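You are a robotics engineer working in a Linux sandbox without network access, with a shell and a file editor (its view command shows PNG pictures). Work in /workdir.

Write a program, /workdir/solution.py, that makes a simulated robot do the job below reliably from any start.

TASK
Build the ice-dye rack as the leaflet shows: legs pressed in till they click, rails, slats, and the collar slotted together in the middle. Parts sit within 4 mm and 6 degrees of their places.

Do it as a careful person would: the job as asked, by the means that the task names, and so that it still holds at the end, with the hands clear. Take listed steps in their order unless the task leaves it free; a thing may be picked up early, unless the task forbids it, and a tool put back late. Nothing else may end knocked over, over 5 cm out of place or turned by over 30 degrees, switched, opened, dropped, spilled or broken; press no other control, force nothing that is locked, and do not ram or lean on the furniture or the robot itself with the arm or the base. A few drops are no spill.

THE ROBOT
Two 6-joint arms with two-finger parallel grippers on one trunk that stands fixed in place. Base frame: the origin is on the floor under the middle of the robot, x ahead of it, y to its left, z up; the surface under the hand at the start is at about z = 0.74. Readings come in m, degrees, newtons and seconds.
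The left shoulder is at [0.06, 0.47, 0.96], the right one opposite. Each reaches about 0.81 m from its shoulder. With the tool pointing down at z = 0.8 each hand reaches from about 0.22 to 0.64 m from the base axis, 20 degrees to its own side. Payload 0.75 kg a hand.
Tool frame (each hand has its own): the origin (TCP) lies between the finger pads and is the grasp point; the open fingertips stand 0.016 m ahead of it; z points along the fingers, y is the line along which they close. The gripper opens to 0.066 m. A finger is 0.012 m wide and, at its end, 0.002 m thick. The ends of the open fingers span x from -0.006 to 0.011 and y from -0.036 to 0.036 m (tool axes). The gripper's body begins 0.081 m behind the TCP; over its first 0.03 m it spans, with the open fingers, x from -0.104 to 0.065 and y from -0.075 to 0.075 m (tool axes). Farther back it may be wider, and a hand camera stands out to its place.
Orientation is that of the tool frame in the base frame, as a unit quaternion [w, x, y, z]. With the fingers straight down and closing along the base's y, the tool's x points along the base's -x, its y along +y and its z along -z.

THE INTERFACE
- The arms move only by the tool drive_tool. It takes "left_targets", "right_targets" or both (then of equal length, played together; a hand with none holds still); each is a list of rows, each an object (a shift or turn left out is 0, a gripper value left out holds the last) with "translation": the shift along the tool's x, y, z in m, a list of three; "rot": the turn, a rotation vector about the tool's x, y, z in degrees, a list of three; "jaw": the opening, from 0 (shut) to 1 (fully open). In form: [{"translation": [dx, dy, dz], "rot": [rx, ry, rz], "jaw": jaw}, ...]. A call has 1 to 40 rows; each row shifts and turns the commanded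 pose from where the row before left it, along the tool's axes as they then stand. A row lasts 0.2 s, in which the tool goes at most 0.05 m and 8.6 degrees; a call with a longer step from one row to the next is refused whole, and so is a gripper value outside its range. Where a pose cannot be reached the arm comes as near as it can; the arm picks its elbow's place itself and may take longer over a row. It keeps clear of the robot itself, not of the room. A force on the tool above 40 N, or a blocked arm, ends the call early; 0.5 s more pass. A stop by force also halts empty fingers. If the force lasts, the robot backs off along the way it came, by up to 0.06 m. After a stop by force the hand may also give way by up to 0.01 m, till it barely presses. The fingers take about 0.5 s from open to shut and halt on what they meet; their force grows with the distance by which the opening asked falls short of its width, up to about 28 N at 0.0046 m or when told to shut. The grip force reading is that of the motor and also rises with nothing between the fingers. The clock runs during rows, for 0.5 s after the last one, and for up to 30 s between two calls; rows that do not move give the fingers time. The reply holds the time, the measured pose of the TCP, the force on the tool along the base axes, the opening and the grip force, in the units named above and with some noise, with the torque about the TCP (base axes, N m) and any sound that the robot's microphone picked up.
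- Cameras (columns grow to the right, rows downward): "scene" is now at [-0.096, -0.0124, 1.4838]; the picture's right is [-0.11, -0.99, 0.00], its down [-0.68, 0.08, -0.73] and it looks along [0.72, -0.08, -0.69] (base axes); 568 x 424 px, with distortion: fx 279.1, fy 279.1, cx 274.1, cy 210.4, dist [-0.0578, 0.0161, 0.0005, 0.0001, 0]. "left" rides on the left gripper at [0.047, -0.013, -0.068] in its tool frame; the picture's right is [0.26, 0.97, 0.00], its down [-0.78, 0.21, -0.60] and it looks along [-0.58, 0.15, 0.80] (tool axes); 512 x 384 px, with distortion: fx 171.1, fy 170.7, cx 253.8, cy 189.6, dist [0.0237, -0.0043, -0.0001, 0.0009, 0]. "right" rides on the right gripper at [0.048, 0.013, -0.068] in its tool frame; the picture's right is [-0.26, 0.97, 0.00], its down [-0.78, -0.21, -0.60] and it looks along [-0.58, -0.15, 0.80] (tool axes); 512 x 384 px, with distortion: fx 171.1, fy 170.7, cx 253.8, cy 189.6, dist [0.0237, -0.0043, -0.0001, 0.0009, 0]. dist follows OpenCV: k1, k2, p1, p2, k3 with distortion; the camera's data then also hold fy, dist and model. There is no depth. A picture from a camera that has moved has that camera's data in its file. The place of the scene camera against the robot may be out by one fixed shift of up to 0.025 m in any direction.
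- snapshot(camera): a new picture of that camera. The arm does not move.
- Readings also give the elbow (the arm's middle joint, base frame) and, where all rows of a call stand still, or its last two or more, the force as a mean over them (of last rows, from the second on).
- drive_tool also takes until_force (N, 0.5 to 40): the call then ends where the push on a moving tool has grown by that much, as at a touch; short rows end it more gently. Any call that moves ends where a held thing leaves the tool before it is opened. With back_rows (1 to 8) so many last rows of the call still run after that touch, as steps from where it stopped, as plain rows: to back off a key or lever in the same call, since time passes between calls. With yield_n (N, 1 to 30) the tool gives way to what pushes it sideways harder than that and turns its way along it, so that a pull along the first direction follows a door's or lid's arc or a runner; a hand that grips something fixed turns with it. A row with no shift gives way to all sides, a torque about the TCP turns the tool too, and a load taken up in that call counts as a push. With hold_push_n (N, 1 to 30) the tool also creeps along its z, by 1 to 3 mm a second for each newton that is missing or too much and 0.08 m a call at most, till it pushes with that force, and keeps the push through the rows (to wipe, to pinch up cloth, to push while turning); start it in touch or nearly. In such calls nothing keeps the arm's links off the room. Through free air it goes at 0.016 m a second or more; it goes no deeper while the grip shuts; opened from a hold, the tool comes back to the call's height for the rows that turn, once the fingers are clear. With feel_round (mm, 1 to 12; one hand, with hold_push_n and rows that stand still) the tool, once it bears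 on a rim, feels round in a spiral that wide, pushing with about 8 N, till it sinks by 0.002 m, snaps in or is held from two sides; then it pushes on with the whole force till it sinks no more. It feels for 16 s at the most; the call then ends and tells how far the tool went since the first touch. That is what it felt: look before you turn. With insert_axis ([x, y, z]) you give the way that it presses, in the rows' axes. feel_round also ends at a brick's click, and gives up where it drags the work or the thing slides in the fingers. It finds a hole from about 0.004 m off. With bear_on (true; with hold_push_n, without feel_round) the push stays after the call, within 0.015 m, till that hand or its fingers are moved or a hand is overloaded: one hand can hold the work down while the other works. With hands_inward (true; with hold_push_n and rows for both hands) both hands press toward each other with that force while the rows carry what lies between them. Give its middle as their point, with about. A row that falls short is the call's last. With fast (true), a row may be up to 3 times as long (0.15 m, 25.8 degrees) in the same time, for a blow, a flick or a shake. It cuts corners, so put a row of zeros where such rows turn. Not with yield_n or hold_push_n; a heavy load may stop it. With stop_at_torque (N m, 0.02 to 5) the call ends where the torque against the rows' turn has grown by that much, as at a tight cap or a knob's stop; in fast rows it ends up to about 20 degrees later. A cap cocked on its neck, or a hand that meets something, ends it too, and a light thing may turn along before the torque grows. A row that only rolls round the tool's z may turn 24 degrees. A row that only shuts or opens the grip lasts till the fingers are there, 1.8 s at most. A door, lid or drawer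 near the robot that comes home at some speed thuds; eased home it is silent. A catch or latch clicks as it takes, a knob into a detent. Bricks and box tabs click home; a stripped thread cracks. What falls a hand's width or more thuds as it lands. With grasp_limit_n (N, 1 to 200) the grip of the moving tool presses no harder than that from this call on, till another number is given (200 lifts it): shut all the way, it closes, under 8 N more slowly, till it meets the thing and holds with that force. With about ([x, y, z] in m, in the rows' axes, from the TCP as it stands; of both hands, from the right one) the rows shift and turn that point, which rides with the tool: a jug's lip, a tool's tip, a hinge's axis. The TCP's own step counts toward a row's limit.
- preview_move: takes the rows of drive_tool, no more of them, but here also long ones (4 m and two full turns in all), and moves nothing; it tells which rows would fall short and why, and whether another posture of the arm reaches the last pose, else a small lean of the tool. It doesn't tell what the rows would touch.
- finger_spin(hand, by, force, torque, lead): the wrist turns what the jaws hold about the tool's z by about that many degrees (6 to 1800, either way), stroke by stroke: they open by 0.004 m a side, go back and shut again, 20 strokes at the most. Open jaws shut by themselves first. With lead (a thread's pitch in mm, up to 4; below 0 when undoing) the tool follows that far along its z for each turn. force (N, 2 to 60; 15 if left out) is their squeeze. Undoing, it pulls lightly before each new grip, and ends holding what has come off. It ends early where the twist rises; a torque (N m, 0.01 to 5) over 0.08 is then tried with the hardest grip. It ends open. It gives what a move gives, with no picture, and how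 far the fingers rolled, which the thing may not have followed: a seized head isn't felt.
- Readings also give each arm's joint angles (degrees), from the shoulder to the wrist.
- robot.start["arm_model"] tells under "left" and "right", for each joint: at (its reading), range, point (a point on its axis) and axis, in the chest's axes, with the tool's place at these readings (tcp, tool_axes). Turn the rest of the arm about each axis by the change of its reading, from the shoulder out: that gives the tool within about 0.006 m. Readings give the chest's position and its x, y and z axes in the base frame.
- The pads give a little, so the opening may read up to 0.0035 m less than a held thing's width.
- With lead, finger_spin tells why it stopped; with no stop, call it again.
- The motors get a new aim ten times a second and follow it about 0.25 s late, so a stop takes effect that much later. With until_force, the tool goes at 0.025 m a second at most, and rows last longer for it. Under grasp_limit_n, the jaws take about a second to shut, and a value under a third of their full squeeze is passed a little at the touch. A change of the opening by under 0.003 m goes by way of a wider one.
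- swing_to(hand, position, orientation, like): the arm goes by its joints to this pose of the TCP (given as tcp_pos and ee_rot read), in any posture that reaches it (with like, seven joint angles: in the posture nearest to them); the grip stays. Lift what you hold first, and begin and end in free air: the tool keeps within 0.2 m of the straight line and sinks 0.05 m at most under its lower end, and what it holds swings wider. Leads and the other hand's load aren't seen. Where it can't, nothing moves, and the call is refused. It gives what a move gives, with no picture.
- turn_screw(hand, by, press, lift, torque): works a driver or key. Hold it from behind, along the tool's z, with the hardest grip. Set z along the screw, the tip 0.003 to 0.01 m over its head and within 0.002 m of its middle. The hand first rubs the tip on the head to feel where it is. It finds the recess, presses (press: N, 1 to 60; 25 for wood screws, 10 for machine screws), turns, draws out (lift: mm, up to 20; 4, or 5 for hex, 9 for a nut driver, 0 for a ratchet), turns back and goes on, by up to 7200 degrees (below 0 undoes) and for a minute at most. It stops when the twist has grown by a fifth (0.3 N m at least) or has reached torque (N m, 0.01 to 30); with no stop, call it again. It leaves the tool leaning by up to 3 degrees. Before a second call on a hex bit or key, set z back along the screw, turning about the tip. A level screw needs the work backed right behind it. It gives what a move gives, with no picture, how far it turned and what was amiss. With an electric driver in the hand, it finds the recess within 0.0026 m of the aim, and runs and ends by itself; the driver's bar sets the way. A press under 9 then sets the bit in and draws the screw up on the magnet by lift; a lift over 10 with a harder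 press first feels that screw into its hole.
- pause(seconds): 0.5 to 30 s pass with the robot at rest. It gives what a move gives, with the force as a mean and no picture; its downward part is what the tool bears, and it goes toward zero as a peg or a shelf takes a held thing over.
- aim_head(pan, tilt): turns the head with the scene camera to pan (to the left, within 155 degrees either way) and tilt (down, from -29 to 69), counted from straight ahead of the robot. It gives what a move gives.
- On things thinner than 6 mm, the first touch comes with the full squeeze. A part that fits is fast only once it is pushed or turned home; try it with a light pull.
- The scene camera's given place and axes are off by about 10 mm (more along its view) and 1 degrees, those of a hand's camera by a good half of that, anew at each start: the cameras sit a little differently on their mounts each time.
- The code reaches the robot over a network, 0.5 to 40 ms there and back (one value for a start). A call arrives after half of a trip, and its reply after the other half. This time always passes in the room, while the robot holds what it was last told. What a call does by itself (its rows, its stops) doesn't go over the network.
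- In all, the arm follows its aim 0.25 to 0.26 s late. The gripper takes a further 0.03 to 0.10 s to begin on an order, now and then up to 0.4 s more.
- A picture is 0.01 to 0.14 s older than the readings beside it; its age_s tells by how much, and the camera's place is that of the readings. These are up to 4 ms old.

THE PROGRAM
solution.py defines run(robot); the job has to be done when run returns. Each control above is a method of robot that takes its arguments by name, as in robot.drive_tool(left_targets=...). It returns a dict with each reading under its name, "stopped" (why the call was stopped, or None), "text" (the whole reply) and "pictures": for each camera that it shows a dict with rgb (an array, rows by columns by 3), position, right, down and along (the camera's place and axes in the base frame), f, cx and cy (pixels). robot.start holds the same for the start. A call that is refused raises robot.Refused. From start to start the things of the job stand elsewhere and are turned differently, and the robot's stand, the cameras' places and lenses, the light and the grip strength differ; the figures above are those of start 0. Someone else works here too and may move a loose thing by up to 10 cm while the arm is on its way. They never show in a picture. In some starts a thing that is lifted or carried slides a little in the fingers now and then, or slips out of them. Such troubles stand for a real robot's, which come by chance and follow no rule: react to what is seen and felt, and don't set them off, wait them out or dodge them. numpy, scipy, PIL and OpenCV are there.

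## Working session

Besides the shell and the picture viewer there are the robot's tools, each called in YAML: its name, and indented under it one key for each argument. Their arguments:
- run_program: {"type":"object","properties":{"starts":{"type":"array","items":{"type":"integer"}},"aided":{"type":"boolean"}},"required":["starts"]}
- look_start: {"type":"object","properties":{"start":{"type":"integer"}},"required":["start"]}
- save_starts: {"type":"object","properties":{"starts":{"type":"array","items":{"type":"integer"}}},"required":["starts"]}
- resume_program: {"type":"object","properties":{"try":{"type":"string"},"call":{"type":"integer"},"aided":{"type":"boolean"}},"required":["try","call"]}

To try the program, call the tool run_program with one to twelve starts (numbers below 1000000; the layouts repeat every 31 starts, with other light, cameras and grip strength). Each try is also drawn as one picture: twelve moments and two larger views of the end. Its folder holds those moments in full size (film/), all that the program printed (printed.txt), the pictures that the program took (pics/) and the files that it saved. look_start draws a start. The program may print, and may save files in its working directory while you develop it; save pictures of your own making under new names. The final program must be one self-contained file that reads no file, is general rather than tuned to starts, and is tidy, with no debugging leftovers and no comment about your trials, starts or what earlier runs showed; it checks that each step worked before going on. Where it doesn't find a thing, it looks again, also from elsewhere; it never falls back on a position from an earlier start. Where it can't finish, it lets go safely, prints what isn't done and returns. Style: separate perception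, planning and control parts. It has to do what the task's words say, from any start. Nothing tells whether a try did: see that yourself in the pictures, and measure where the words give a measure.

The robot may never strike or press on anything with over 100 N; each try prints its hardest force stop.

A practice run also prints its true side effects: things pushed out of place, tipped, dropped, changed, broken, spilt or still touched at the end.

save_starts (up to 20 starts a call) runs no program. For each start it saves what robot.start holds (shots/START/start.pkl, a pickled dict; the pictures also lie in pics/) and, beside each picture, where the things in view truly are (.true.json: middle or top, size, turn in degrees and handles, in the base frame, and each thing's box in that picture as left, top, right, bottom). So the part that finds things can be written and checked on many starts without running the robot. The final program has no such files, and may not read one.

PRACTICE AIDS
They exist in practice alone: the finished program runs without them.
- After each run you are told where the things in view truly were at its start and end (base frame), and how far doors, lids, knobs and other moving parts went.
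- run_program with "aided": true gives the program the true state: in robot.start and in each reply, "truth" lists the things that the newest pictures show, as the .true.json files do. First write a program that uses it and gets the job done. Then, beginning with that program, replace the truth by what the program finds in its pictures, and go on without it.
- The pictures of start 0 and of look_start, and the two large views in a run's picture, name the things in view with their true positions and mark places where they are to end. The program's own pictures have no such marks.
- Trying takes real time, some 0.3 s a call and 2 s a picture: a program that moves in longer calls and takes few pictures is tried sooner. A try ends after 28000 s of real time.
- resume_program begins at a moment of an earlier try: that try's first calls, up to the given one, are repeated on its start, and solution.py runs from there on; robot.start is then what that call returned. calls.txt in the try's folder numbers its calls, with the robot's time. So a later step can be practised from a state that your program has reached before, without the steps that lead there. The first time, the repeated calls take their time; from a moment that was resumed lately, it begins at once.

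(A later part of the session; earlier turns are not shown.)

```bash
cd /workdir; cat src/f_sight.py
```

```text
# ======================================================================================
# Perception, part 3: matching the models to a picture, and finding parts afresh
# ======================================================================================
QUARTER_X, QUARTER_Y = rot(EX * math.pi / 2), rot(EY * math.pi / 2)
RESTING = {
    'leg': [np.eye(3), QUARTER_Y, QUARTER_Y.T],
    'slat': [np.eye(3)],
    'rail': [np.eye(3), QUARTER_X, QUARTER_X.T, QUARTER_X @ QUARTER_X],
    'long wall': [np.eye(3), QUARTER_X, QUARTER_X.T, QUARTER_X @ QUARTER_X],
    'short wall': [np.eye(3), QUARTER_X, QUARTER_X.T, QUARTER_X @ QUARTER_X],
    'pan': [np.eye(3)],
    'board': [np.eye(3)]}
BARS = 'rail', 'slat', 'long wall', 'short wall'
PASS_MARK = {'green': 0.6, 'blue': 0.62, 'orange': 0.62, 'white': 0.55, 'dark': 0.58, 'plain': 0.5, 'grey': 0.4}
CLEAR_MARK = {'green': 0.72, 'blue': 0.77, 'orange': 0.74, 'white': 0.85, 'dark': 0.7, 'plain': 0.68, 'grey': 0.6}
FIND_MARK = {'green': (0.7, 0.5), 'blue': (0.7, 0.5), 'orange': (0.68, 0.5), 'white': (0.88, 0.88), 'dark': (0.7, 0.65),
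             'plain': (0.58, 0.4), 'grey': (0.45, 0.3)}


class Match:
    """A shape fitted to a picture's edges, starting from the pose T with covariance S.

    A passable or good fit can refine what is expected; only a clear one can overturn it.
    """

    def __init__(self, view, shape, T, S, blockers=(), covered=True):
        self.picture, self.camera, self.inward = view.picture, view.camera, view.inward
        self.shape, self.cover = shape, view.cover if covered else None
        self.blockers = view.in_front(shape, T, blockers)
        self.pose, self.score, self.support, self.surprise = T, 0.0, 0.0, 0.0
        self.clear = self.good = self.passable = False
        edges = self._edges(T)
        self.seen, self.size = edges.rim.sum() / max(edges.possible, 1), edges.weight.clip(0, 1)[edges.rim].sum()
        if self.size < 12:
            return
        root, total = square_root(S), np.zeros(6)
        motion = image_motion(view.picture, view.camera, apply(view.inward @ T, edges.local), T[:3, 3])
        blur = math.sqrt(np.mean((np.einsum('ni,nij->nj', edges.normal, motion) @ root) ** 2) * 6)
        if blur > 1.6:
            total = best_overlay([edges], [motion], root, view.rng)
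            edges = None
        for reach in (4, 3, 2, 2):
            self.pose = nudged(T, total)
            edges = edges or self._edges(self.pose)
            if edges.count < 10:
                return
            step, moved = self._refine(edges, reach if blur > 0.8 else 2, root, total)
            total, self.edges, edges = total + step, edges, None
            if moved < 0.35:
                break
        self.pose = nudged(T, total)
        self.surprise = norm(np.linalg.lstsq(root, total, rcond=1e-4)[0])
        self.clear = self.score > CLEAR_MARK[shape.colour] and self.balance > 0.5 and self.surprise < 5.5
        self.good = self.score > PASS_MARK[shape.colour] and self.balance > 0.3
        fair = self.score > 0.75 * PASS_MARK[shape.colour] and self.balance > 0.2 and self.surprise < 3.5
        mirrors_its_ground = shape.colour == 'dark' and self.score > 0.3 and self.surprise < 2
        self.passable = self.good or fair or mirrors_its_ground

    def _edges(self, T):
        return Edges(self.picture, self.shape, self.inward @ T, self.blockers, self.cover)

    def _refine(self, edges, reach, root, total):
        """Robust least squares for a nudge and a swelling of the outline; returns the nudge and its size in pixels."""
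        offsets, quality = edges.search(reach)
        arms = edges.local @ self.pose[:3, :3].T
        pull = edges.gradient(apply(self.inward @ self.pose, edges.local)) @ self.camera[:3, :3].T
        J = np.c_[pull, cross(arms, pull), edges.rim]
        prior = np.zeros((7, 7))
        prior[:6, :6], prior[6, 6] = root @ root.T, 0.2 ** 2
        start, step = np.r_[total, 0], np.zeros(7)
        trust = edges.weight * quality / 0.5 ** 2 / max(1.0, edges.weight.sum() / 150)
        for width in (reach * 0.8, reach * 0.5, 0.8, 0.6):
            weight = trust / (1 + ((offsets - J @ step) / width) ** 2) ** 2
            information = J.T @ (J * weight[:, None])
            step = np.linalg.solve(np.eye(7) + prior @ information, prior @ (J.T @ (weight * offsets)) - start)
        rest = offsets - J @ step
        gradient = J.T @ (weight * rest) + information[:, 6] * step[6]
        share = information[:6, 6] / (information[6, 6] + 1 / prior[6, 6])
        self.information = information[:6, :6] - np.outer(share, information[6, :6])
        self.pull = gradient[:6] - share * gradient[6]
        hits = (np.abs(rest) < 0.9) * ramp(quality, 0.1, 0.35)
        worth = edges.weight.clip(0, 1) * np.where(edges.rim, 1, 0.3)
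        self.score, self.support = float(hits @ worth / (worth.sum() + 3)), float((hits - 0.5) @ worth)
        ways = edges.normal[edges.rim] * np.sqrt(worth[edges.rim])[:, None]
        met, every = ways.T @ (ways * hits[edges.rim, None]) + 2 * np.eye(2), ways.T @ ways + 2 * np.eye(2)
        self.balance = float(np.linalg.eigvals(np.linalg.solve(every, met)).real.min())
        return step[:6], float(np.abs(J[:, :6] @ step[:6]).max())


class View:
    """One picture, taken by the camera called name, at work on the belief."""

    def __init__(self, belief, name, data):
        self.belief, self.name, self.picture = belief, name, Picture(data)
        self.rng = np.random.default_rng(int(self.picture.rgb[::40, ::40].sum()))
        self.matches = {}
        self._aim()
        if name in HANDS:
            belief.age(name)
            self._fit_fingers()
        self._mask_robot()

    def _located(self):
        return self.belief.camera(self.name, self.picture.given)

    def _aim(self):
        self.camera = self._located()[0]
        self.inward = inv(self.camera)

    def _expect(self, thing):
        T, J = self.belief.relative(self.belief.locate(thing), self._located())
        return T, J @ self.belief.P @ J.T

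    def _fuse(self, thing, T, information, pull, floor):
        """Takes in a measured pose of thing; floor is the covariance that no picture gets below."""
        turn = both(self.camera[:3, :3]).T
        soften = np.linalg.inv(np.eye(6) + information @ floor)

        def predict():
            camera = self._located()
            placed, J = self.belief.relative(self.belief.locate(thing), camera)
            return inv(camera[0]) @ placed, both(camera[0][:3, :3]).T @ J

        self.belief.fuse(predict, self.inward @ T, turn @ soften @ information @ turn.T, turn @ soften @ pull)
        self._aim()

    def _accept(self, thing, match):
        reach = norm(match.pose[:3, 3] - self.camera[:3, 3])
        floor = spread(2.0, 0.3) if match.shape.colour == 'grey' else spread(0.12 + 0.8 * reach, 0.1)
        self._fuse(thing, match.pose, match.information, match.pull, floor)

    def _fit_fingers(self):
        """The open fingers' outline tells how the camera sits on the hand. It has more contrast than their inner edges."""
        def contrast(match):
            edges = match.edges.subset(match.edges.rim)
            outside, inside = (sample(self.picture.level, edges.uv + side * edges.normal) for side in (2, -2))
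            return np.average((outside - inside).clip(0, 1.2), weights=edges.weight + 1e-6) * (match.score > 0.7)

        T, S = self._expect(self.name)
        doubt, shape = math.sqrt(np.trace(S[:3, :3])), make_fingers(round(self.belief.gap[self.name] / MM, 1))
        if self.belief.gap[self.name] > 0.025 and doubt > 0.25 * MM:
            first, best = doubt > 3 * MM, None
            for widen in (1, 2, 2, 0.4, 0.4, 0.1, 0.4, 0.1) if first else (1,):
                match = Match(self, shape, best.pose if best and widen < 1 else T, S * widen, covered=False)
                best = max(filter(None, (best, match.good and match)), key=contrast, default=None)
            if best and best.score > (0.8 if first else 0.7):
                self._accept(self.name, best)

    def _mask_robot(self):
        """cover masks what the robot may hide; busy adds the other hand's fingers, which hide things only behind them."""
        belief, picture = self.belief, self.picture
        cover, busy = np.zeros((2, picture.height, picture.width), np.uint8)
        cube = np.array(list(itertools.product((-1, 1), repeat=3)))
        self.hands = []
        for hand in HANDS:
            tool, gap = belief.pose(hand), round(belief.gap[hand] / MM)
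            if hand == self.name:
                for hull in make_fingers(gap).hulls:
                    picture.paint(cover, apply(self.inward @ tool, hull))
                continue
            self.hands.append((make_gripper(gap), tool))
            blur = min(0.02, 1.5 * math.sqrt(np.trace(self._expect(hand)[1][:3, :3]) / 3))
            for hull in make_gripper(gap).hulls:
                picture.paint(busy, apply(self.inward, (apply(tool, hull)[:, None] + cube * blur).reshape(-1, 3)))
            joints = belief.arms[hand].chain(belief.q[hand] + belief.error(hand)[Arm.OFFSETS])[2]
            for a, b in ((joints[1] - EZ * 0.12, joints[1]), joints[1:3], joints[2:4]):
                picture.paint(cover, apply(self.inward, np.vstack([a + cube * (0.035 + blur), b + cube * (0.035 + blur)])))
        self.cover = cv2.dilate(cover, np.ones((7, 7), np.uint8)) > 0
        self.busy = self.cover | (busy > 0)

    def in_front(self, shape, T, others):
        """Those of the others, in the camera's frame, that may hide a part of the shape at T."""
        eye, near = self.camera[:3, 3], []
        reach = norm(T[:3, 3] - eye)
        for other, placed in others:
            along = np.clip((placed[:3, 3] - eye) @ (T[:3, 3] - eye) / reach ** 2, 0, 1)
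            if norm(eye + along * (T[:3, 3] - eye) - placed[:3, 3]) < other.radius + shape.radius:
                near.append((other, self.inward @ placed))
        return near

    def _blockers(self, part):
        belief = self.belief
        return self.hands + [(p.shape, belief.pose(p)) for p in belief.parts
                             if p is not part and p is not belief.board and not p.lost]

    def _near(self, part):
        point = apply(self.inward, self.belief.pose(part)[:3, 3])
        return self.name == 'scene' or (norm(point) < 0.32 + part.shape.radius and point[2] > -part.shape.radius)

    def align(self):
        """While a hand's camera is still far off, lays all known parts onto the picture together."""
        belief = self.belief
        parts = [p for p in belief.parts[1:] if not p.lost and p.parent not in HANDS and self._near(p)]
        for _ in range(2):
            sets = [(Edges(self.picture, p.shape, self.inward @ belief.pose(p), cover=self.busy), belief.pose(p)) for p in parts]
            sets = [(edges, placed) for edges, placed in sets if edges.rim.sum() > 12]
            if not sets:
                return
            anchor = next(p for p in (belief.pan, belief.board, *parts) if not p.lost)
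            T, S = self._expect(anchor)
            motions = [image_motion(self.picture, self.camera, apply(self.inward @ placed, edges.local), T[:3, 3])
                       for edges, placed in sets]
            if np.median((np.concatenate(motions) @ square_root(S)).std(2)) * math.sqrt(6) < 4:
                return
            found = nudged(T, best_overlay([edges for edges, _ in sets], motions, square_root(S), self.rng, 5000))
            self._fuse(anchor, found, np.linalg.inv(0.12 * S + spread(1, 0.3)), np.zeros(6), np.zeros((6, 6)))

    def track(self, parts):
        """Refits known parts. One that should show but doesn't is looked for close by, and else counts as lost."""
        belief = self.belief
        for part in parts:
            in_own_shade = part.parent == self.name and part.kind == 'slat'
            if not part.sightings or in_own_shade or not self._near(part):
                continue
            T, S = self._expect(part)
            match = Match(self, part.shape, T, S, self._blockers(part))
            if match.size < 12:
                continue
            in_plain_view = match.seen > (0.25 if part.parent in HANDS else 0.4)
            weak = part.seat and match.score < CLEAR_MARK[part.shape.colour] + 0.08
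            if in_plain_view and not belief.is_fast(part) and (weak or not match.good or match.surprise > 5.5):
                moved = belief.wander(part)
                wider = Match(self, part.shape, T, S + moved, self._blockers(part))
                if wider.clear and wider.score > match.score + (-0.05 if match.surprise > 5.5 else 0.08 * match.passable):
                    belief.loosen(part, moved)
                    match = wider
            if part.seat is None:
                match, shift = self._count_notches(match, part)
                belief.shift(part, T @ shift)
            self.matches[part] = match
            loose = part.parent is None and part.seat is None and len(RESTING[part.kind]) > 1
            if loose and self.name != 'scene' and match.seen > 0.6 and match.score < 0.82:
                other = self._other_posture(part, match)
                if other:
                    self._adopt(part, other)
                    continue
            close = self.name != 'scene' and norm(T[:3, 3] - self.camera[:3, 3]) < 0.2 + part.shape.radius
            if match.good or (match.passable and close and not part.lost):
                self._accept(part, match)
                part.lost = False
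                part.sightings += int(match.seen > 0.4)
            elif match.seen > 0.45 and belief.can_vanish(part) and (close or match.score < 0.3):
                part.lost = True
        belief.drop_doubles()

    def _count_notches(self, match, part):
        """A rail looks much the same a notch further along. Returns the fit that explains most edges, and its shift."""
        if match.shape is SHAPES['rail'] and self.name != 'scene' and match.score > 0.5:
            doubt = spread(np.array([3, 1.5, 2]), 1.0, match.pose[:3, :3])
            for notch in pose(EX * NOTCH_PITCH), pose(-EX * NOTCH_PITCH):
                other = Match(self, match.shape, match.pose @ notch, doubt, self._blockers(part))
                if other.good and other.support > match.support + 10:
                    other, further = self._count_notches(other, part)
                    return other, notch @ further
        return match, np.eye(4)

    def detect(self, kind, fallen):
        """Looks for the lost parts of a kind anywhere in the picture. One that may have fallen may also lean on something."""
        belief, tried = self.belief, []
        while any(part.lost for part in belief.of_kind(kind)):
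            best, (evidence, free) = None, self._evidence(kind)
            for centre, yaw in self._seeds(kind, evidence, free, tried):
                tried.append(centre)
                ranges = np.linspace(0.92, 1.06, 8) if kind == 'board' else (1.0,)
                matches = [self._try(kind, T, scale=scale) for T in self._postures(kind, centre, yaw) for scale in ranges]
                if fallen and self.name != 'scene' and kind in BARS and kind in belief.missing():
                    matches += [self._try(kind, T, leaning=True) for T in self._leaning(kind, centre, yaw)]
                best = max((m for m in matches if self._credible(m, evidence * free) and self._on_table(kind, m.pose[:3, 3])),
                           key=lambda m: m.rank, default=None)
                if best:
                    break
            if best is None:
                return
            lost = [part for part in belief.of_kind(kind) if part.lost]
            self._adopt(min(lost, key=lambda p: 0.15 if p.local is None else norm(belief.pose(p)[:3, 3] - best.pose[:3, 3])), best)

    def _adopt(self, part, match):
        """Starts a part afresh from a find; only its resting height and level count as known beforehand."""
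        if part is self.belief.pan and part.local is not None and match.pose[:3, 0] @ part.local[:3, 0] < 0:
            match.start, match.pose = (T @ flat_pose(0, 0, 0, math.pi) for T in (match.start, match.pose))
        upright_leg = part.kind == 'leg' and match.start[2, 2] > 0.9
        self.belief.put(part, match.start, match.doubt + spread(np.array([150, 150, 0]), EZ * 20 * (not upright_leg)))
        self._accept(part, match)
        part.lost, part.sightings, part.seat, self.matches[part] = False, 1, None, match

    def _other_posture(self, part, tracked):
        """A fresh fit of the part, resting on any side, if that is clearly better than the tracked fit."""
        T = self.belief.pose(part)
        long_axis = T[:3, 0] if part.kind != 'leg' else T[:3, 2] if abs(T[2, 2]) < 0.7 else T[:3, 3] - self.camera[:3, 3]
        postures = self._postures(part.kind, T[:3, 3], math.atan2(long_axis[1], long_axis[0]))
        matches = [self._try(part.kind, other, part) for other in postures]
        best = max((m for m in matches if m.clear and m.seen > 0.6 and not self._sunk(m)), key=lambda m: m.rank, default=None)
        if best and best.rank > self._rank(tracked) + 0.04:
            return best

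    def _sunk(self, match):
        """Whether a fit puts a part deeper into the board or the table than the camera's own doubt explains."""
        board, J = self.belief.board, self._located()[1]
        on_board = not board.lost and (np.abs(apply(inv(self.belief.pose(board)), match.pose[:3, 3])) < board.shape.half - 0.01)[:2].all()
        floor = (BOARD_TOP if on_board else TABLE) - 5 * MM - 2 * math.sqrt(J[2] @ self.belief.P @ J[2])
        return self.name in HANDS and match.shape is not board.shape and apply(match.pose, match.shape.corners)[:, 2].min() < floor

    def _rank(self, match):
        """A fit's score, with favour for upright postures where the picture is coarse or shows the part edge-on."""
        eye = inv(match.pose)[:3, :] @ self.camera[:, 3]
        coarse, edge_on = norm(eye) / self.picture.focal[0] / MM, ramp(abs(unit(eye)[1]), 0.35, 0.15)
        favour = (0.02 + 0.04 * coarse) * (match.pose[2, 2] > 0.75) - (0.03 + 0.25 * edge_on) * (match.pose[2, 2] < -0.75)
        return match.score + favour + 0.1 * math.log(min(match.size + 1, 60))

    def _try(self, kind, T, part=None, scale=1.0, leaning=False):
        """Fits a kind of part that may rest at about T, beginning at scale times its distance from the camera."""
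        heading, sight = rot(EZ * yaw_of(T)), T[:3, 3] - self.camera[:3, 3]
        if kind in ('board', 'pan'):
            doubt = spread(np.array([10, 10, 0.3]), np.array([0.03, 0.03, 2.5]))
        elif kind == 'leg' and T[2, 2] > 0.9:
            doubt = spread(np.array([7, 7, 5]), np.array([0.7, 0.7, 0.1]))
        elif kind == 'leg':
            doubt = spread(np.array([4, 7, 8]), np.array([12, 5, 0.1]), T[:3, :3])
        elif leaning:
            doubt = spread(np.array([16, 7, 10]), np.array([7, 6, 4]), heading)
        else:
            doubt = spread(np.array([10, 7, 5]), np.array([4, 2.5, 4]), heading)
        J = lever(sight) @ self._located()[1]
        match = Match(self, SHAPES[kind], shifted(T, sight * (scale - 1)), doubt + J @ self.belief.P @ J.T, self._blockers(part))
        match, shift = self._count_notches(match, part)
        match.start, match.doubt, match.rank = T @ shift, doubt, self._rank(match) - 0.03 * leaning
        return match

    def _credible(self, match, evidence):
        """Whether a new find is clear, has the right colour inside, and leaves room for what is known already."""
        score, balance = np.array(FIND_MARK[match.shape.colour]) - 0.05 * min(3, self.belief.vain_searches)
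        if not match.good or match.seen < 0.6 or match.score < score or match.balance < balance or self._sunk(match):
            return False
        edges = match.edges
        inside = sample(evidence, (edges.uv - 1.4 * edges.normal)[edges.rim]).mean()
        if match.shape.colour == 'dark':
            axis = apply(self.inward @ match.pose, np.linspace(-0.026, 0.016, 9)[:, None] * EZ)
            inside = min(inside - 0.05, sample(evidence, self.picture.project(axis)).mean() + 0.05)
        return (match.shape.colour == 'plain' or inside > 0.55) and not any(
            coincide(p.shape, match.pose, self.belief.pose(p)) for p in self.belief.parts if not p.lost and p.shape is match.shape)

    def _on_table(self, kind, points):
        """Whether points lie where a part of that kind can be: on the table, and not behind the leaflet."""
        if self.belief.board.lost:
            return np.ones(np.shape(points)[:-1], bool)
        x, y, _ = np.moveaxis(apply(inv(self.belief.pose(self.belief.board)), points), -1, 0)
        if kind == 'pan':
            return (np.abs(x) < 0.12) & (np.abs(y) < 0.3)
        return (x > (-0.196 if kind == 'leg' else -0.21)) & (x < np.where(np.abs(y) < 0.21, 0.205, 0.3)) & (y > -0.58) & (y < 0.53)

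    def _postures(self, kind, centre, yaw):
        """The ways in which a part may rest where the line of sight through centre meets its support."""
        eye, belief = self.camera[:3, 3], self.belief
        supports = [BOARD_TOP if kind in ('board', 'pan') else BOARD_TOP - 2 * MM]
        for part in belief.parts:
            if part.seat is not None and not part.lost and part.kind in ('rail', 'slat', 'long wall'):
                top = belief.pose(part)[2, 3] + part.shape.half[2]
                spot = eye + (centre - eye) * (top + 0.01 - eye[2]) / (centre[2] - eye[2])
                if norm(spot[:2] - belief.pose(belief.pan)[:2, 3]) < 0.15 and min(abs(top - z) for z in supports) > 0.01:
                    supports.append(top)
        for support, R in itertools.product(supports, RESTING[kind]):
            height = support + np.abs(R[2]) @ SHAPES[kind].half * (kind != 'board')
            yield pose(eye + (centre - eye) * (height - eye[2]) / (centre[2] - eye[2]), rot(EZ * yaw) @ R)

    def _leaning(self, kind, centre, yaw):
        """The ways in which a part with one end on the board may slope, and look like a level one at centre."""
        sight, level = unit(self.camera[:3, 3] - centre), rot(EZ * yaw) @ EX
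        for slope, R in itertools.product(np.array([-36, -24, -12, 12, 24, 36]) * DEG, RESTING[kind]):
            rise = math.sin(slope) / sight[2]
            run = rise ** 2 * ((level @ sight) ** 2 - 1) + 1
            if run > 0:
                axis = (math.sqrt(run) - rise * (level @ sight)) * level + rise * sight
                R = rot(EZ * math.atan2(axis[1], axis[0])) @ rot(EY * -slope) @ R
                yield pose(centre + sight * (BOARD_TOP + np.abs(R[2]) @ SHAPES[kind].half - centre[2]) / sight[2], R)

    def _board_level(self):
        """The board's brightness, or that of the whole picture if little of the board shows."""
        picture, board = self.picture, self.belief.board
        mask = np.zeros(self.busy.shape, np.uint8)
        if not board.lost:
            picture.paint(mask, apply(self.inward @ self.belief.pose(board), board.shape.hulls[0]))
        levels = picture.level[(mask > 0) & (picture.neutral > 0.5) & ~self.busy]
        return np.median(levels if len(levels) > 1000 else picture.level[~self.cover])

    def _evidence(self, kind):
        """For each pixel, how much it looks like a part of that kind, and whether it is still unaccounted for."""
        picture, belief, colour = self.picture, self.belief, SHAPES[kind].colour
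        taken = self.busy.astype(np.uint8)
        size = 2 * round(picture.focal[0] * 0.016 / max(0.06, self.camera[2, 3] - BOARD_TOP)) + 3
        if colour in picture.maps:
            evidence = picture.maps[colour]
        elif colour == 'plain':
            evidence = ramp(picture.level - self._board_level(), 0.02, 0.2) * picture.neutral
        elif colour == 'dark':
            hat = cv2.morphologyEx(picture.level, cv2.MORPH_BLACKHAT, np.ones((size, size), np.uint8))
            evidence = ramp(hat, 0.25, 0.6) * ramp(self._board_level() - picture.level, 0.45, 0.8)
            evidence *= 1 - np.max([picture.maps[tint] for tint in ('blue', 'green', 'orange')], 0)
        else:
            hat = cv2.morphologyEx(picture.level, cv2.MORPH_TOPHAT, np.ones((size, size), np.uint8))
            ground = cv2.medianBlur((picture.level * 45).clip(0, 255).astype(np.uint8), min(4 * size + 1, 99)) / 45
            evidence = ramp(np.minimum(hat, picture.level - ground), 0.04, 0.18) * picture.neutral
        for part in belief.parts:
            if not part.lost and (part.kind == kind or (part.kind, kind) == ('pan', 'slat')):
                for hull in part.shape.hulls[:-1] if part is belief.pan else part.shape.hulls:
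                    picture.paint(taken, apply(self.inward @ belief.pose(part), hull))
        return evidence.astype(np.float32), cv2.dilate(taken, np.ones((3, 3), np.uint8)) == 0

    def _seeds(self, kind, evidence, free, tried):
        """Places and headings at which a view from above shows a bar of the part's size, best first."""
        large = kind in ('board', 'pan')
        cell, level = (0.005 if large else 0.003), (BOARD_TOP if kind == 'board' else BOARD_TOP + 0.013)
        xs, ys = np.arange(0.15, 0.85, cell), np.arange(-0.75, 0.75, cell)
        grid = np.stack(np.broadcast_arrays(xs[None], ys[:, None], level), -1)
        points = apply(self.inward, grid)
        uv = self.picture.project(points)
        valid = self.picture.inside(uv) & (points[..., 2] > 0.03) & (sample(free.astype(np.float32), uv) > 0.5)
        if self.name != 'scene':
            valid &= np.linalg.norm(points, axis=2) < (0.6 if large else 0.42)
        top, valid = sample(evidence, uv) * valid, valid.astype(np.float32)
        best, heading = np.zeros(top.shape, np.float32), np.zeros(top.shape)
        for yaw in np.arange(-12, 13, 3) * DEG if kind == 'board' else np.arange(0, 180, 15 if kind == 'leg' else 5) * DEG:
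            kernels = bar_kernels(kind, round(yaw, 4), cell)
            inner, outer = (cv2.filter2D(top, -1, k, borderType=cv2.BORDER_CONSTANT) for k in kernels)
            if large:
                shown = [cv2.filter2D(valid, -1, k, borderType=cv2.BORDER_CONSTANT) for k in kernels]
                response = (inner / (shown[0] + 1e-3) - outer / (shown[1] + 1e-3)) * shown[0] * (np.minimum(*shown) > 0.4)
            else:
                step = np.round(np.array([math.sin(yaw), math.cos(yaw)]) * 2 * SHAPES[kind].half.max() / cell).astype(int)
                runs_on = np.maximum(np.roll(inner, step, (0, 1)), np.roll(inner, -step, (0, 1)))
                response = inner - 0.7 * outer - 0.4 * runs_on * (kind == 'leg')
            heading[response > best] = yaw
            best = np.maximum(best, response)
        best *= self._on_table(kind, grid)
        for centre in tried:
            best[np.linalg.norm(grid - centre, axis=2) < 0.012] = 0
        for _ in range(9):
            index = np.unravel_index(best.argmax(), best.shape)
            if best[index] < (0.03 if large else 0.16):
                return
            yield grid[index], heading[index]
            offset = (grid - grid[index]) @ rot(EZ * heading[index])
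            best[(np.abs(offset[..., 0]) < 0.6 * SHAPES[kind].half.max()) & (np.abs(offset[..., 1]) < 0.016)] = 0


@functools.lru_cache(maxsize=None)
def bar_kernels(kind, yaw, cell):
    """Averaging kernels for the inside of a part seen from above and for a band around it."""
    length, width, band = {'board': (170, 410, 20), 'pan': (135, 100, 15), 'leg': (26, 8, 10), 'slat': (90, 6, 10)}.get(
        kind, (SHAPES[kind].half[0] / MM, 12, 0))
    steps = np.arange(-1.0, 1.001, 1 / math.ceil(math.hypot(length + 20, width + 20) * MM / cell))
    x, y = np.meshgrid(*[steps * (len(steps) // 2) * cell / MM] * 2)
    along, across = np.abs(x * math.cos(yaw) + y * math.sin(yaw)), np.abs(y * math.cos(yaw) - x * math.sin(yaw))
    outside = np.maximum(along - length, across - width)
    inner = ramp(outside, 1.5, -1.5) * (outside > -max(20, 2 * band))
    outer = (outside > 3) & (along < length + max(band, 12) + 3) & (across < width + band + 3 * (band > 0))
    return [(k / k.sum()).astype(np.float32) for k in (inner, outer)]


class Eyes:
    """Takes pictures and works them into the belief."""

    def __init__(self, robot, belief):
        self.robot, self.belief = robot, belief

    def shoot(self, camera):
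        return self.robot.snapshot(camera=camera)['pictures'][camera]

    def study(self, camera, data, parts, search=(), fallen=False):
        view = View(self.belief, camera, data)
        if camera in HANDS:
            view.align()
        view.track(parts)
        for kind in search:
            view.detect(kind, fallen)
        return view

    def sweep(self, camera, search=()):
        """Refits all that is known, and looks for parts of the kinds named."""
        return self.study(camera, self.shoot(camera), self.belief.parts, search, fallen=True)

    def look(self, hand, *first):
        """A close look: the parts named, then the pan and the nearest others."""
        belief, here = self.belief, self.belief.pose(hand)[:3, 3]
        others = [p for p in belief.things() if not p.lost and p not in first and p is not belief.pan]
        others.sort(key=lambda p: p.shape.clearance(apply(inv(belief.pose(p)), [here]))[0])
        return self.study(hand, self.shoot(hand), list(first) + [belief.pan] * (belief.pan not in first) + others[:5])
```

```bash
cd /workdir; cat src/j_job.py; cat src/e_belief.py
```

```text
# ======================================================================================
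# The job
# ======================================================================================
class Builder:
    """Does one move at a time, each chosen from what is known to be done so far."""
    SURVEY = [(0.34, 0.30, 0.96, 0, 0), (0.50, 0.31, 0.94, 0, 15), (0.44, 0.08, 0.94, 20, 15)]
    TABLE_POINTS = [(0.32, 0.0), (0.33, -0.3), (0.5, -0.5), (0.68, -0.32), (0.5, -0.25), (0.66, 0.0), (0.48, 0.0),
                    (0.33, 0.3), (0.5, 0.25), (0.68, 0.3), (0.5, 0.45)]
    TOLERANCE = {'rail': (2.4, 1.6), 'slat': (2.0, 1.2), 'long wall': (1.8, 2.0), 'short wall': (2.6, 2.5)}  # mm, degrees
    MOVES, SEARCHES, STOPS = 150, 3, 8

    def __init__(self, robot):
        self.robot, self.belief = robot, Belief(robot.start)
        self.eyes, self.planner, self.motion = Eyes(robot, self.belief), Planner(self.belief), Motion(robot, self.belief)
        self.skills = Skills(self.belief, self.eyes, self.planner, self.motion)
        self.seats = leaflet_seats(self.belief.pan)
        self.rng = np.random.default_rng(0)
        self.surveyed = self.reviewed = self.pan_goal = None
        self.pan_moves = self.rethinks = 0
        self.redone, self.losses = collections.Counter(), collections.Counter()

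    def build(self):
        """A stop, or a calculation that has no answer, ends the move at hand; only many in a row end the job."""
        stops = 0
        for _ in range(self.MOVES):
            try:
                if stops == self.STOPS or not self.next_move():
                    return
                stops = 0
            except (Stopped, ValueError):
                self.reviewed, stops = None, stops + 1
                with contextlib.suppress(Stopped):
                    self.skills.recover()

    def next_move(self):
        """Does the next thing that is due. Returns False when nothing is left that can be done."""
        belief, seats = self.belief, self.open_seats()
        step = seats[0].step if seats else None
        doubtful = [part for part in belief.parts if part.seat and not self.in_place(part, part.seat, 2.0)]
        if not self.surveyed:
            self.survey()
        elif belief.held():
            self.put_down(belief.held())
        elif self.motion.pops:
            self.unclick(self.motion.pops.pop())
        elif doubtful:
            self.confirm(doubtful[0], doubtful[0].seat, 2.0)
        elif belief.board.lost or any(part.lost and part.local is not None for part in belief.parts) or belief.pan.lost:
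            return self.search()
        elif self.reviewed != (step,) and step != self.seats[0].step:
            self.review(step)
        elif seats:
            return (self.arrange_pan() or self.clear_rack(seats[0]) or self.free_shut_in(seats) or any(map(self.space_walls, seats))
                    or self.fill([seat for seat in seats if seat.step == step]) or self.rethink())
        else:
            return False
        return True

    def open_seats(self):
        taken = [part.seat for part in self.belief.parts]
        return [seat for seat in self.seats if seat not in taken]

    # ---- finding the parts ---------------------------------------------------------
    def survey(self):
        """A look from the head, then closer ones from both hands, which also show how each arm is off."""
        motion, eyes = self.motion, self.eyes
        self.robot.aim_head(pan=0, tilt=50)
        for hand in HANDS:
            motion.anchor(hand)
        self.skills.draw_in()
        self.skills.park(*HANDS)
        eyes.sweep('scene', COUNTS)
        for place in self.SURVEY:
            for group in [HANDS] if place[1] > 0.2 else [HANDS[:1], HANDS[1:]]:
                goals = {hand: tool_pose(hand, *(place if hand in group else Skills.PARKED)) for hand in HANDS}
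                motion.follow({hand: [motion.joints(hand, T)] for hand, T in goals.items()}, FULL_OPENING, rest=2)
                for hand, data in [(hand, eyes.shoot(hand)) for hand in group]:
                    eyes.study(hand, data, self.belief.parts, list(COUNTS)[1:])
        self.surveyed = True
        self.search()

    def search(self):
        """Looks for missing parts where they were last seen, from the head, and then all over the table."""
        belief = self.belief
        lost = [part for part in belief.parts[1:] if part.lost and part.local is not None]
        last_seen = [belief.pose(part)[:3, 3] for part in lost]
        self.losses.update(lost)
        elusive = [part for part in lost if self.losses[part] % 2 == 0 and part is not belief.pan]
        for part in elusive:
            belief.mislay(part)
        for point in last_seen + [None] + last_seen + [np.array([x, y, BOARD_TOP]) for x, y in self.TABLE_POINTS]:
            if not belief.missing():
                break
            if point is None:
                self.skills.park(*HANDS)
                self.eyes.sweep('scene', belief.missing())
            else:
                views = list(itertools.islice(self.planner.viewpoints(point, 0.24), 3))
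                for hand, T in views and [views[self.rng.integers(len(views)) if belief.vain_searches or elusive else 0]]:
                    self.skills.visit(hand, T)
                    self.eyes.sweep(hand, belief.missing())
        for part in belief.parts[2:]:
            if part.lost:
                belief.forget(part)
        belief.vain_searches = belief.vain_searches + 1 if belief.missing() else 0
        return not (belief.pan.lost or belief.board.lost) or belief.vain_searches < self.SEARCHES

    def rethink(self):
        """With no move at hand, looks at everything afresh and allows for moving the pan again."""
        self.rethinks += 1
        if self.rethinks > self.SEARCHES:
            return False
        for part in self.belief.loose(self.open_seats()[0].kind):
            self.belief.loosen(part, self.belief.wander(part))
            self.inspect(part)
        self.pan_moves, self.reviewed = 0, None
        return self.search()

    # ---- checking ------------------------------------------------------------------
    def in_place(self, part, seat, grace=0.0):
        """Whether a part is believed to sit in its seat.

        The marks are well inside what is allowed; they come nearer to it for a seat that has been done over.
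        """
        if self.belief.is_fast(part):
            return True
        shift, turn = self.planner.off_seat(part, seat)
        marks = np.minimum(np.add(self.TOLERANCE[part.kind], (grace, grace / 2)), 3.1) + 0.25 * self.redone[seat]
        return not part.lost and shift < min(3.6, marks[0]) * MM and turn < min(5, marks[1]) * DEG

    def unclick(self, point):
        """A pop was heard with a hand at point: the nearest leg no longer counts as pressed in."""
        legs = [leg for leg in self.belief.of_kind('leg') if leg.seat]
        for leg in sorted(legs, key=lambda leg: norm(self.belief.pose(leg)[:3, 3] - point))[:1]:
            leg.seat = None
            self.belief.attach(leg, None)
            self.belief.loosen(leg, self.belief.wander(leg))
            self.inspect(leg)

    def inspect(self, part, sides=1):
        """Looks at a part till it has shown well from so many sides, trying two more at the most."""
        point = self.belief.pose(part)[:3, 3]
        views = (view for reach in (0.2, 0.25) for view in self.planner.viewpoints(point, reach))
        for hand, T in itertools.islice(views, sides + 2):
            self.skills.visit(hand, T)
            match = self.eyes.sweep(hand).matches.get(part)
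            sides -= bool(match and match.clear and match.seen > 0.35)
            if not sides:
                return

    def confirm(self, part, seat, grace):
        """Takes a fresh look at a part that seems to be off its seat, and acts if it is."""
        belief = self.belief
        if part.lost:
            belief.shift(part, belief.pose(seat.base) @ seat.nearest(part.local))
        belief.loosen(part, belief.wander(part))
        belief.pin(part, seat.base, seat.nearest(part.local), seat.grip() / 100)
        self.inspect(part, 2)
        if self.planner.off_seat(part, seat)[1] < self.TOLERANCE[part.kind][1] * DEG:
            belief.pin(part, seat.base, seat.nearest(part.local), seat.grip())
        if not self.in_place(part, seat, grace):
            self.reseat(part, seat)

    def reseat(self, part, seat):
        """Eases a part into its seat if it is near enough; otherwise it counts as loose from now on."""
        belief, planner = self.belief, self.planner
        self.redone[seat] += 1
        easy = planner.can_ease(part, seat) and self.redone[seat] % 4
        plan = planner.direct(part, planner.spots(part), Seat(part.kind, belief.pose(part))) if easy else NO_PLAN
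        if not plan.pick:
            part.seat = None
            belief.attach(part, None)
        elif way := self.skills.ease_in(part, plan.pick, seat):
            self.accept(part, seat, self.skills.release(part, way, seat))

    def review(self, step):
        """Looks the rack over from two sides before the next step is begun."""
        belief = self.belief
        built = [part for part in belief.parts if part.seat]
        for part in built:
            if not belief.is_fast(part):
                belief.loosen(part, 0.01 * belief.wander(part))
        top = max(belief.pose(part)[2, 3] for part in built)
        for hand, T in itertools.islice(self.planner.viewpoints(np.r_[belief.pose(belief.pan)[:2, 3], top], 0.21), 2):
            self.skills.visit(hand, T)
            self.eyes.sweep(hand)
        self.reviewed = (step,)

    # ---- building ------------------------------------------------------------------
    def arrange_pan(self):
        """Brings the pan within easy reach, first clearing its way. Returns whether that took a move."""
        belief, planner, pan = self.belief, self.planner, self.belief.pan
        if self.pan_moves == 0:
            self.pan_goal = planner.pan_place(self.open_seats())
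        self.pan_moves += 1
        if self.pan_goal is not None and self.pan_moves < 12 and differs(belief.pose(pan), self.pan_goal, 14, 180):
            lane = np.vstack([apply(T, pan.shape.corners) for T in (belief.pose(pan), self.pan_goal)])
            for part in planner.in_the_way(self.pan_goal):
                if self.move(planner.aside(part, planner.spots(part), belief.pose(part)[:2, 3], [lane])):
                    return True
            plan = planner.direct(pan, planner.spots(pan), Seat('pan', self.pan_goal))
            if plan.pick:
                self.skills.drag_pan(plan)
                self.inspect(pan)
                return True
        self.pan_goal = None
        return False

    def clear_rack(self, seat):
        """Sets aside the topmost thing on the rack that isn't due yet. Returns whether there was one."""
        belief, planner = self.belief, self.planner
        early = [part for part in belief.things() if part.seat and part.seat.step > seat.step]
        early += [part for part in belief.loose() if part.kind != seat.kind and planner.over_pan(part)]
        early.sort(key=lambda part: (-belief.pose(part)[2, 3] - 0.01 * (part.kind == 'short wall')))
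        return any(self.move(planner.aside(part, planner.spots(part), belief.pose(part)[:2, 3])) for part in early)

    def free_shut_in(self, seats):
        """Fetches a part that the growing rack would shut in. Returns whether there was one."""
        belief, planner = self.belief, self.planner
        for part in planner.shut_in(seats):
            if self.move(planner.aside(part, planner.spots(part), (0.38, math.copysign(0.33, belief.pose(part)[1, 3])))):
                return True
        return False

    def space_walls(self, seat):
        """Rights a long wall if the two stand too wide or narrow for this seat. Returns whether that took a move."""
        excess = {wall: abs(slot[0]) / MM - 46 for wall, slot in self.planner.slots(seat).items()}
        if len(excess) < 2 or abs(sum(excess.values())) < 2.4 + 0.5 * sum(self.redone[wall.seat] for wall in excess):
            return False
        wall = max(excess, key=lambda wall: abs(excess[wall]))
        self.reseat(wall, wall.seat)
        return True

    def fill(self, seats):
        """Fills one of the seats: with a part that lies on the rack if there is one, else the farthest seat first."""
        belief, planner = self.belief, self.planner
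        loose = belief.loose(seats[0].kind)
        for parts, order in (([part for part in loose if planner.over_pan(part)], 1), (loose, -1)):
            if parts:
                middle = np.mean([belief.pose(part)[:3, 3] for part in parts], 0)
                for seat in sorted(seats, key=lambda seat: order * norm(planner.goal(seat)[:3, 3] - middle)):
                    if self.move(planner.choose(parts, seat)):
                        return True
        return any(self.move(planner.make_room(part)) for part in loose)

    def move(self, plan):
        """Carries a plan out as far as it goes; next time, other grasps are preferred. Returns False if there is no plan."""
        if plan.pick:
            self.planner.mishaps[plan.part, plan.pick.grasp] += 0.3
            if self.skills.pick_up(plan.part, plan.pick):
                self.deliver(plan.part, plan.seat)
            if plan.part.lost:
                self.planner.mishaps[plan.part, plan.pick.grasp] += 0.7
                self.reviewed = None
        return bool(plan.pick)

    def deliver(self, part, seat):
        """Takes the held part to a seat, by way of the other hand if need be, and lets go of it there."""
        skills, misses = self.skills, 0
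        for _ in range(7):
            plan = self.planner.transfer(part, skills.holding(part), seat) if skills.still_held(part) else NO_PLAN
            if not plan.pick or misses == (2 if part.kind == 'slat' else 4) or self.belief.pan.lost and seat.base:
                return
            if plan.taker:
                skills.hand_over(part, plan)
                continue
            offset = self.rng.normal(size=6) * (MM, MM, 0, 0, 0, 0.4 * DEG) * (misses > 1)
            if skills.lower(part, plan.place, seat, offset):
                view = skills.release(part, plan.place, seat)
                return self.accept(part, seat, view) if seat.base else None
            misses += 1
            self.belief.loosen(self.belief.pan, 0.03 * self.belief.wander(self.belief.pan))
            self.belief.loosen(part, 0.2 * self.belief.wander(part))

    def accept(self, part, seat, view):
        """Has a part that was just let go of confirmed, unless it is plainly seen to sit well."""
        match = view.matches.get(part)
        if part.kind != 'leg' and not (match and match.good and self.in_place(part, seat)):
            self.confirm(part, seat, 0.4)
        if not self.open_seats():
            self.reviewed = None

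    def put_down(self, part):
        """Sets a held part down on a free place."""
        plan = self.planner.aside(part, self.skills.holding(part), self.belief.pose(part)[:2, 3])
        if plan.pick:
            self.deliver(part, plan.seat)
        if self.belief.held():
            self.skills.let_go(part)

    def finish(self):
        """Lets go, takes the hands clear, and says what isn't done."""
        with contextlib.suppress(Stopped):
            if self.belief.held():
                self.put_down(self.belief.held())
            self.skills.park(*HANDS)
        undone = collections.Counter(seat.kind for seat in self.open_seats())
        print('Not done: ' + ', '.join(f'{count} x {kind}' for kind, count in undone.items()) if undone else 'The rack is built.')


def run(robot):
    builder = Builder(robot)
    try:
        builder.build()
    except Exception as error:
        print(f'Cannot go on: {error!r}')
    builder.finish()


# ======================================================================================
# Perception, part 2: one Kalman filter over the cameras, the arms and the parts
# ======================================================================================
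SWIVEL = collections.defaultdict(lambda: 7.0, leg=2.8)  # degrees by which a held part may turn between the pads


class Part:
    """A thing on the table. Its pose is kept relative to its parent: None (the room), a hand, or the pan.

    A lost part didn't show where it was expected; it stays an obstacle there until it is found or forgotten.
    One without sightings can't be tracked, only found afresh.
    """

    def __init__(self, kind, rows):
        self.kind, self.shape, self.rows = kind, SHAPES[kind], rows
        self.parent = self.local = None
        self.lost = True
        self.sightings = 0
        self.seat = None


class Belief:
    """The estimated errors of the scene camera and both arms, the parts' poses, and their joint covariance."""

    def __init__(self, start):
        self.arms = {hand: Arm(start, hand) for hand in HANDS}
        self.rows = {'scene': slice(0, 6), 'left': slice(6, 36), 'right': slice(36, 66)}
        self.errors = np.zeros(66)
        kinds = [kind for kind, count in COUNTS.items() for _ in range(count + SPARES.get(kind, 0))]
        self.parts = [Part(kind, slice(66 + 6 * i, 72 + 6 * i)) for i, kind in enumerate(kinds)]
        self.board, self.pan = self.parts[:2]
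        self.P = np.diag(np.r_[np.zeros(6), Arm.DOUBT, Arm.DOUBT, np.zeros(6 * len(kinds))] ** 2)
        self.P[:6, :6] = spread(np.array([15, 15, 25]), 1.0, camera_pose(start['pictures']['scene'])[:3, :3])
        self.q, self.gap, self.seen_at = {}, {}, {}
        self.vain_searches = 0
        self.read(start)

    def read(self, reading):
        for hand in HANDS:
            self.q[hand] = self.arms[hand].inverse(read_pose(reading, hand))
            self.gap[hand] = max(0.0, reading[hand + '_finger_gap'])
        self._cache = {}

    def error(self, hand):
        return self.errors[self.rows[hand]]

    def pose(self, thing):
        return self.locate(thing)[0]

    def locate(self, thing):
        """The pose of a hand or a part, and the Jacobian from the filter's state to its nudge."""
        if thing not in self._cache:
            T, J = np.eye(4), np.zeros((6, len(self.P)))
            if thing in HANDS:
                T, J[:, self.rows[thing]] = self.arms[thing].true_pose(self.q[thing], self.error(thing))
            elif thing is not None:
                T, J = self._child(thing.parent, thing.local, thing.rows)
            self._cache[thing] = T, J
        return self._cache[thing]

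    def _child(self, parent, local, rows):
        base, J = self.locate(parent)
        T = base @ local
        J = lever(T[:3, 3] - base[:3, 3]) @ J
        J[:, rows] += both(base[:3, :3])
        return T, J

    def camera(self, name, given):
        if name == 'scene':
            return self._child(None, nudged(given, self.errors[self.rows[name]]), self.rows[name])
        end = self.rows[name].stop
        return self._child(name, nudged(self.arms[name].mount, self.error(name)[Arm.MOUNT]), slice(end - 6, end))

    def relative(self, located, origin):
        """The pose of one located thing and the Jacobian of its nudge as seen from another."""
        (T, J), (base, J_base) = located, origin
        return T, J - lever(T[:3, 3] - base[:3, 3]) @ J_base

    def doubt(self, thing, origin):
        """The covariance of thing's pose relative to origin, in the room's axes."""
        J = self.relative(self.locate(thing), self.locate(origin))[1]
        return J @ self.P @ J.T

    def loosen(self, part, covariance):
        """Adds doubt, given in the room's axes, to a part's pose."""
        turn = both(self.pose(part.parent)[:3, :3])
        self.P[part.rows, part.rows] += turn.T @ covariance @ turn

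    def wander(self, part):
        """How far a part may have been jogged, or have slid in the fingers."""
        T = self.pose(part)
        if part.parent in HANDS:
            tool = self.pose(part.parent)
            arm = lever(T[:3, 3] - tool[:3, 3])
            return arm @ spread(np.array([5, 0.2, 5]), np.array([0.6, SWIVEL[part.kind], 0.4]), tool[:3, :3]) @ arm.T
        if part is self.pan:
            return spread(np.array([8, 8, 0.1]), np.array([0.02, 0.02, 3]))
        if part.kind == 'leg':
            return spread(6, np.array([5, 5, 0.1]), T[:3, :3])
        if part.parent is None and apply(T, part.shape.corners)[:, 2].min() < BOARD_TOP + 0.012:
            return spread(np.array([7, 7, 1.5]), np.array([1.2, 1.2, 4]))
        return spread(np.array([8, 5, 3]), np.array([4, 2.5, 4]), T[:3, :3])

    def age(self, hand):
        """The arm's local error is only as well known as the posture is near that of the last picture."""
        keep = math.exp(-norm(self.q[hand] - self.seen_at.get(hand, self.q[hand])) / (30 * DEG))
        self.seen_at[hand] = self.q[hand]
        rows = np.arange(len(self.P))[self.rows[hand]][Arm.SLACK]
        self.errors[rows] *= keep
        self.P[rows] *= keep
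        self.P[:, rows] *= keep
        self.P[rows, rows] += (1 - keep ** 2 + 0.04) * Arm.DOUBT[Arm.SLACK] ** 2
        self._cache = {}

    def put(self, part, T, covariance, parent=None):
        """Starts a part afresh at a pose in its parent's frame."""
        part.parent, part.local = parent, T
        self.P[part.rows] = self.P[:, part.rows] = 0
        self.P[part.rows, part.rows] = covariance
        self._cache = {}

    def forget(self, part):
        self.put(part, None, np.zeros((6, 6)))
        part.lost, part.seat, part.sightings = True, None, 0

    def mislay(self, part):
        """The part isn't where it was taken to be. It has to be found afresh, first near that place."""
        x, y, _ = self.pose(part)[:3, 3]
        self.put(part, flat_pose(x, y, BOARD_TOP, 0), spread(20, 5))
        part.lost, part.seat, part.sightings = True, None, 0

    def drop_doubles(self):
        """Where two entries have come to mean the same part, forgets the less trusted one."""
        for part in sorted(self.loose(), key=lambda part: part.sightings):
            if any(other is not part and not other.lost and coincide(part.shape, self.pose(part), self.pose(other))
                   for other in self.of_kind(part.kind)):
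                self.forget(part)

    def attach(self, part, parent):
        """From now on the part rides with parent."""
        origin = self.locate(parent)
        T, J = self.relative(self.locate(part), origin)
        F = np.eye(len(self.P))
        F[part.rows] = both(origin[0][:3, :3]).T @ J
        self.P = F @ self.P @ F.T
        part.parent, part.local = parent, inv(origin[0]) @ T
        self._cache = {}

    def shift(self, part, T):
        """Moves a part's estimate to T and leaves its covariance."""
        part.local = inv(self.pose(part.parent)) @ T
        self._cache = {}

    def fuse(self, predict, measured, information, pull=np.zeros(6)):
        """Iterated update by a measured pose. predict() gives the expected pose and its Jacobian."""
        total = np.zeros(len(self.P))
        for _ in range(3):
            expected, H = predict()
            cross_covariance = self.P @ H.T
            gain = cross_covariance @ np.linalg.inv(np.eye(6) + information @ H @ cross_covariance)
            step = gain @ (information @ (difference(measured, expected) + H @ total) + pull) - total
            total += step
            self._correct(step)
            if np.abs(step).max() < 0.003:
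                break
        self.P -= gain @ information @ cross_covariance.T
        self.P = (self.P + self.P.T) / 2

    def _correct(self, step):
        self.errors += step[:len(self.errors)]
        for part in self.parts:
            if part.local is not None:
                part.local = nudged(part.local, step[part.rows])
        self._cache = {}

    def pin(self, thing, origin, T, information):
        """Fuses the knowledge that thing lies at T in origin's frame; information is in origin's axes."""
        def predict():
            base = self.locate(origin)
            placed, J = self.relative(self.locate(thing), base)
            return inv(base[0]) @ placed, both(base[0][:3, :3]).T @ J

        self.fuse(predict, T, information)

    def of_kind(self, kind):
        return [part for part in self.parts if part.kind == kind]

    def loose(self, kind=None):
        """The parts that lie about, neither seated nor held."""
        return [part for part in self.parts[2:] if kind in (None, part.kind)
                and not part.lost and part.seat is None and part.parent not in HANDS]

    def things(self):
        """The pan and every part that may be in the way of a hand."""
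        return [part for part in self.parts[1:] if part.local is not None and part.parent not in HANDS]

    def held(self):
        return next((part for part in self.parts if part.parent in HANDS), None)

    def is_fast(self, part):
        """Whether a part stays where it is: the board, a leg that has clicked, a rail that the slats lie in."""
        if part.kind == 'rail' and part.seat:
            return sum(bool(slat.seat) and not slat.lost for slat in self.of_kind('slat')) > 2
        return part is self.board or (part.kind == 'leg' and part.seat is not None)

    def can_vanish(self, part):
        """Whether a poor match may mean that the part has gone: not so with what is held, clicked in or built upon."""
        if part is self.pan:
            return not any(rail.seat and not rail.lost for rail in self.of_kind('rail'))
        return part.parent not in HANDS and not self.is_fast(part)

    def missing(self):
        """The kinds of which not all parts are known."""
        return [kind for kind, count in COUNTS.items() if sum(not part.lost for part in self.of_kind(kind)) < count]
```

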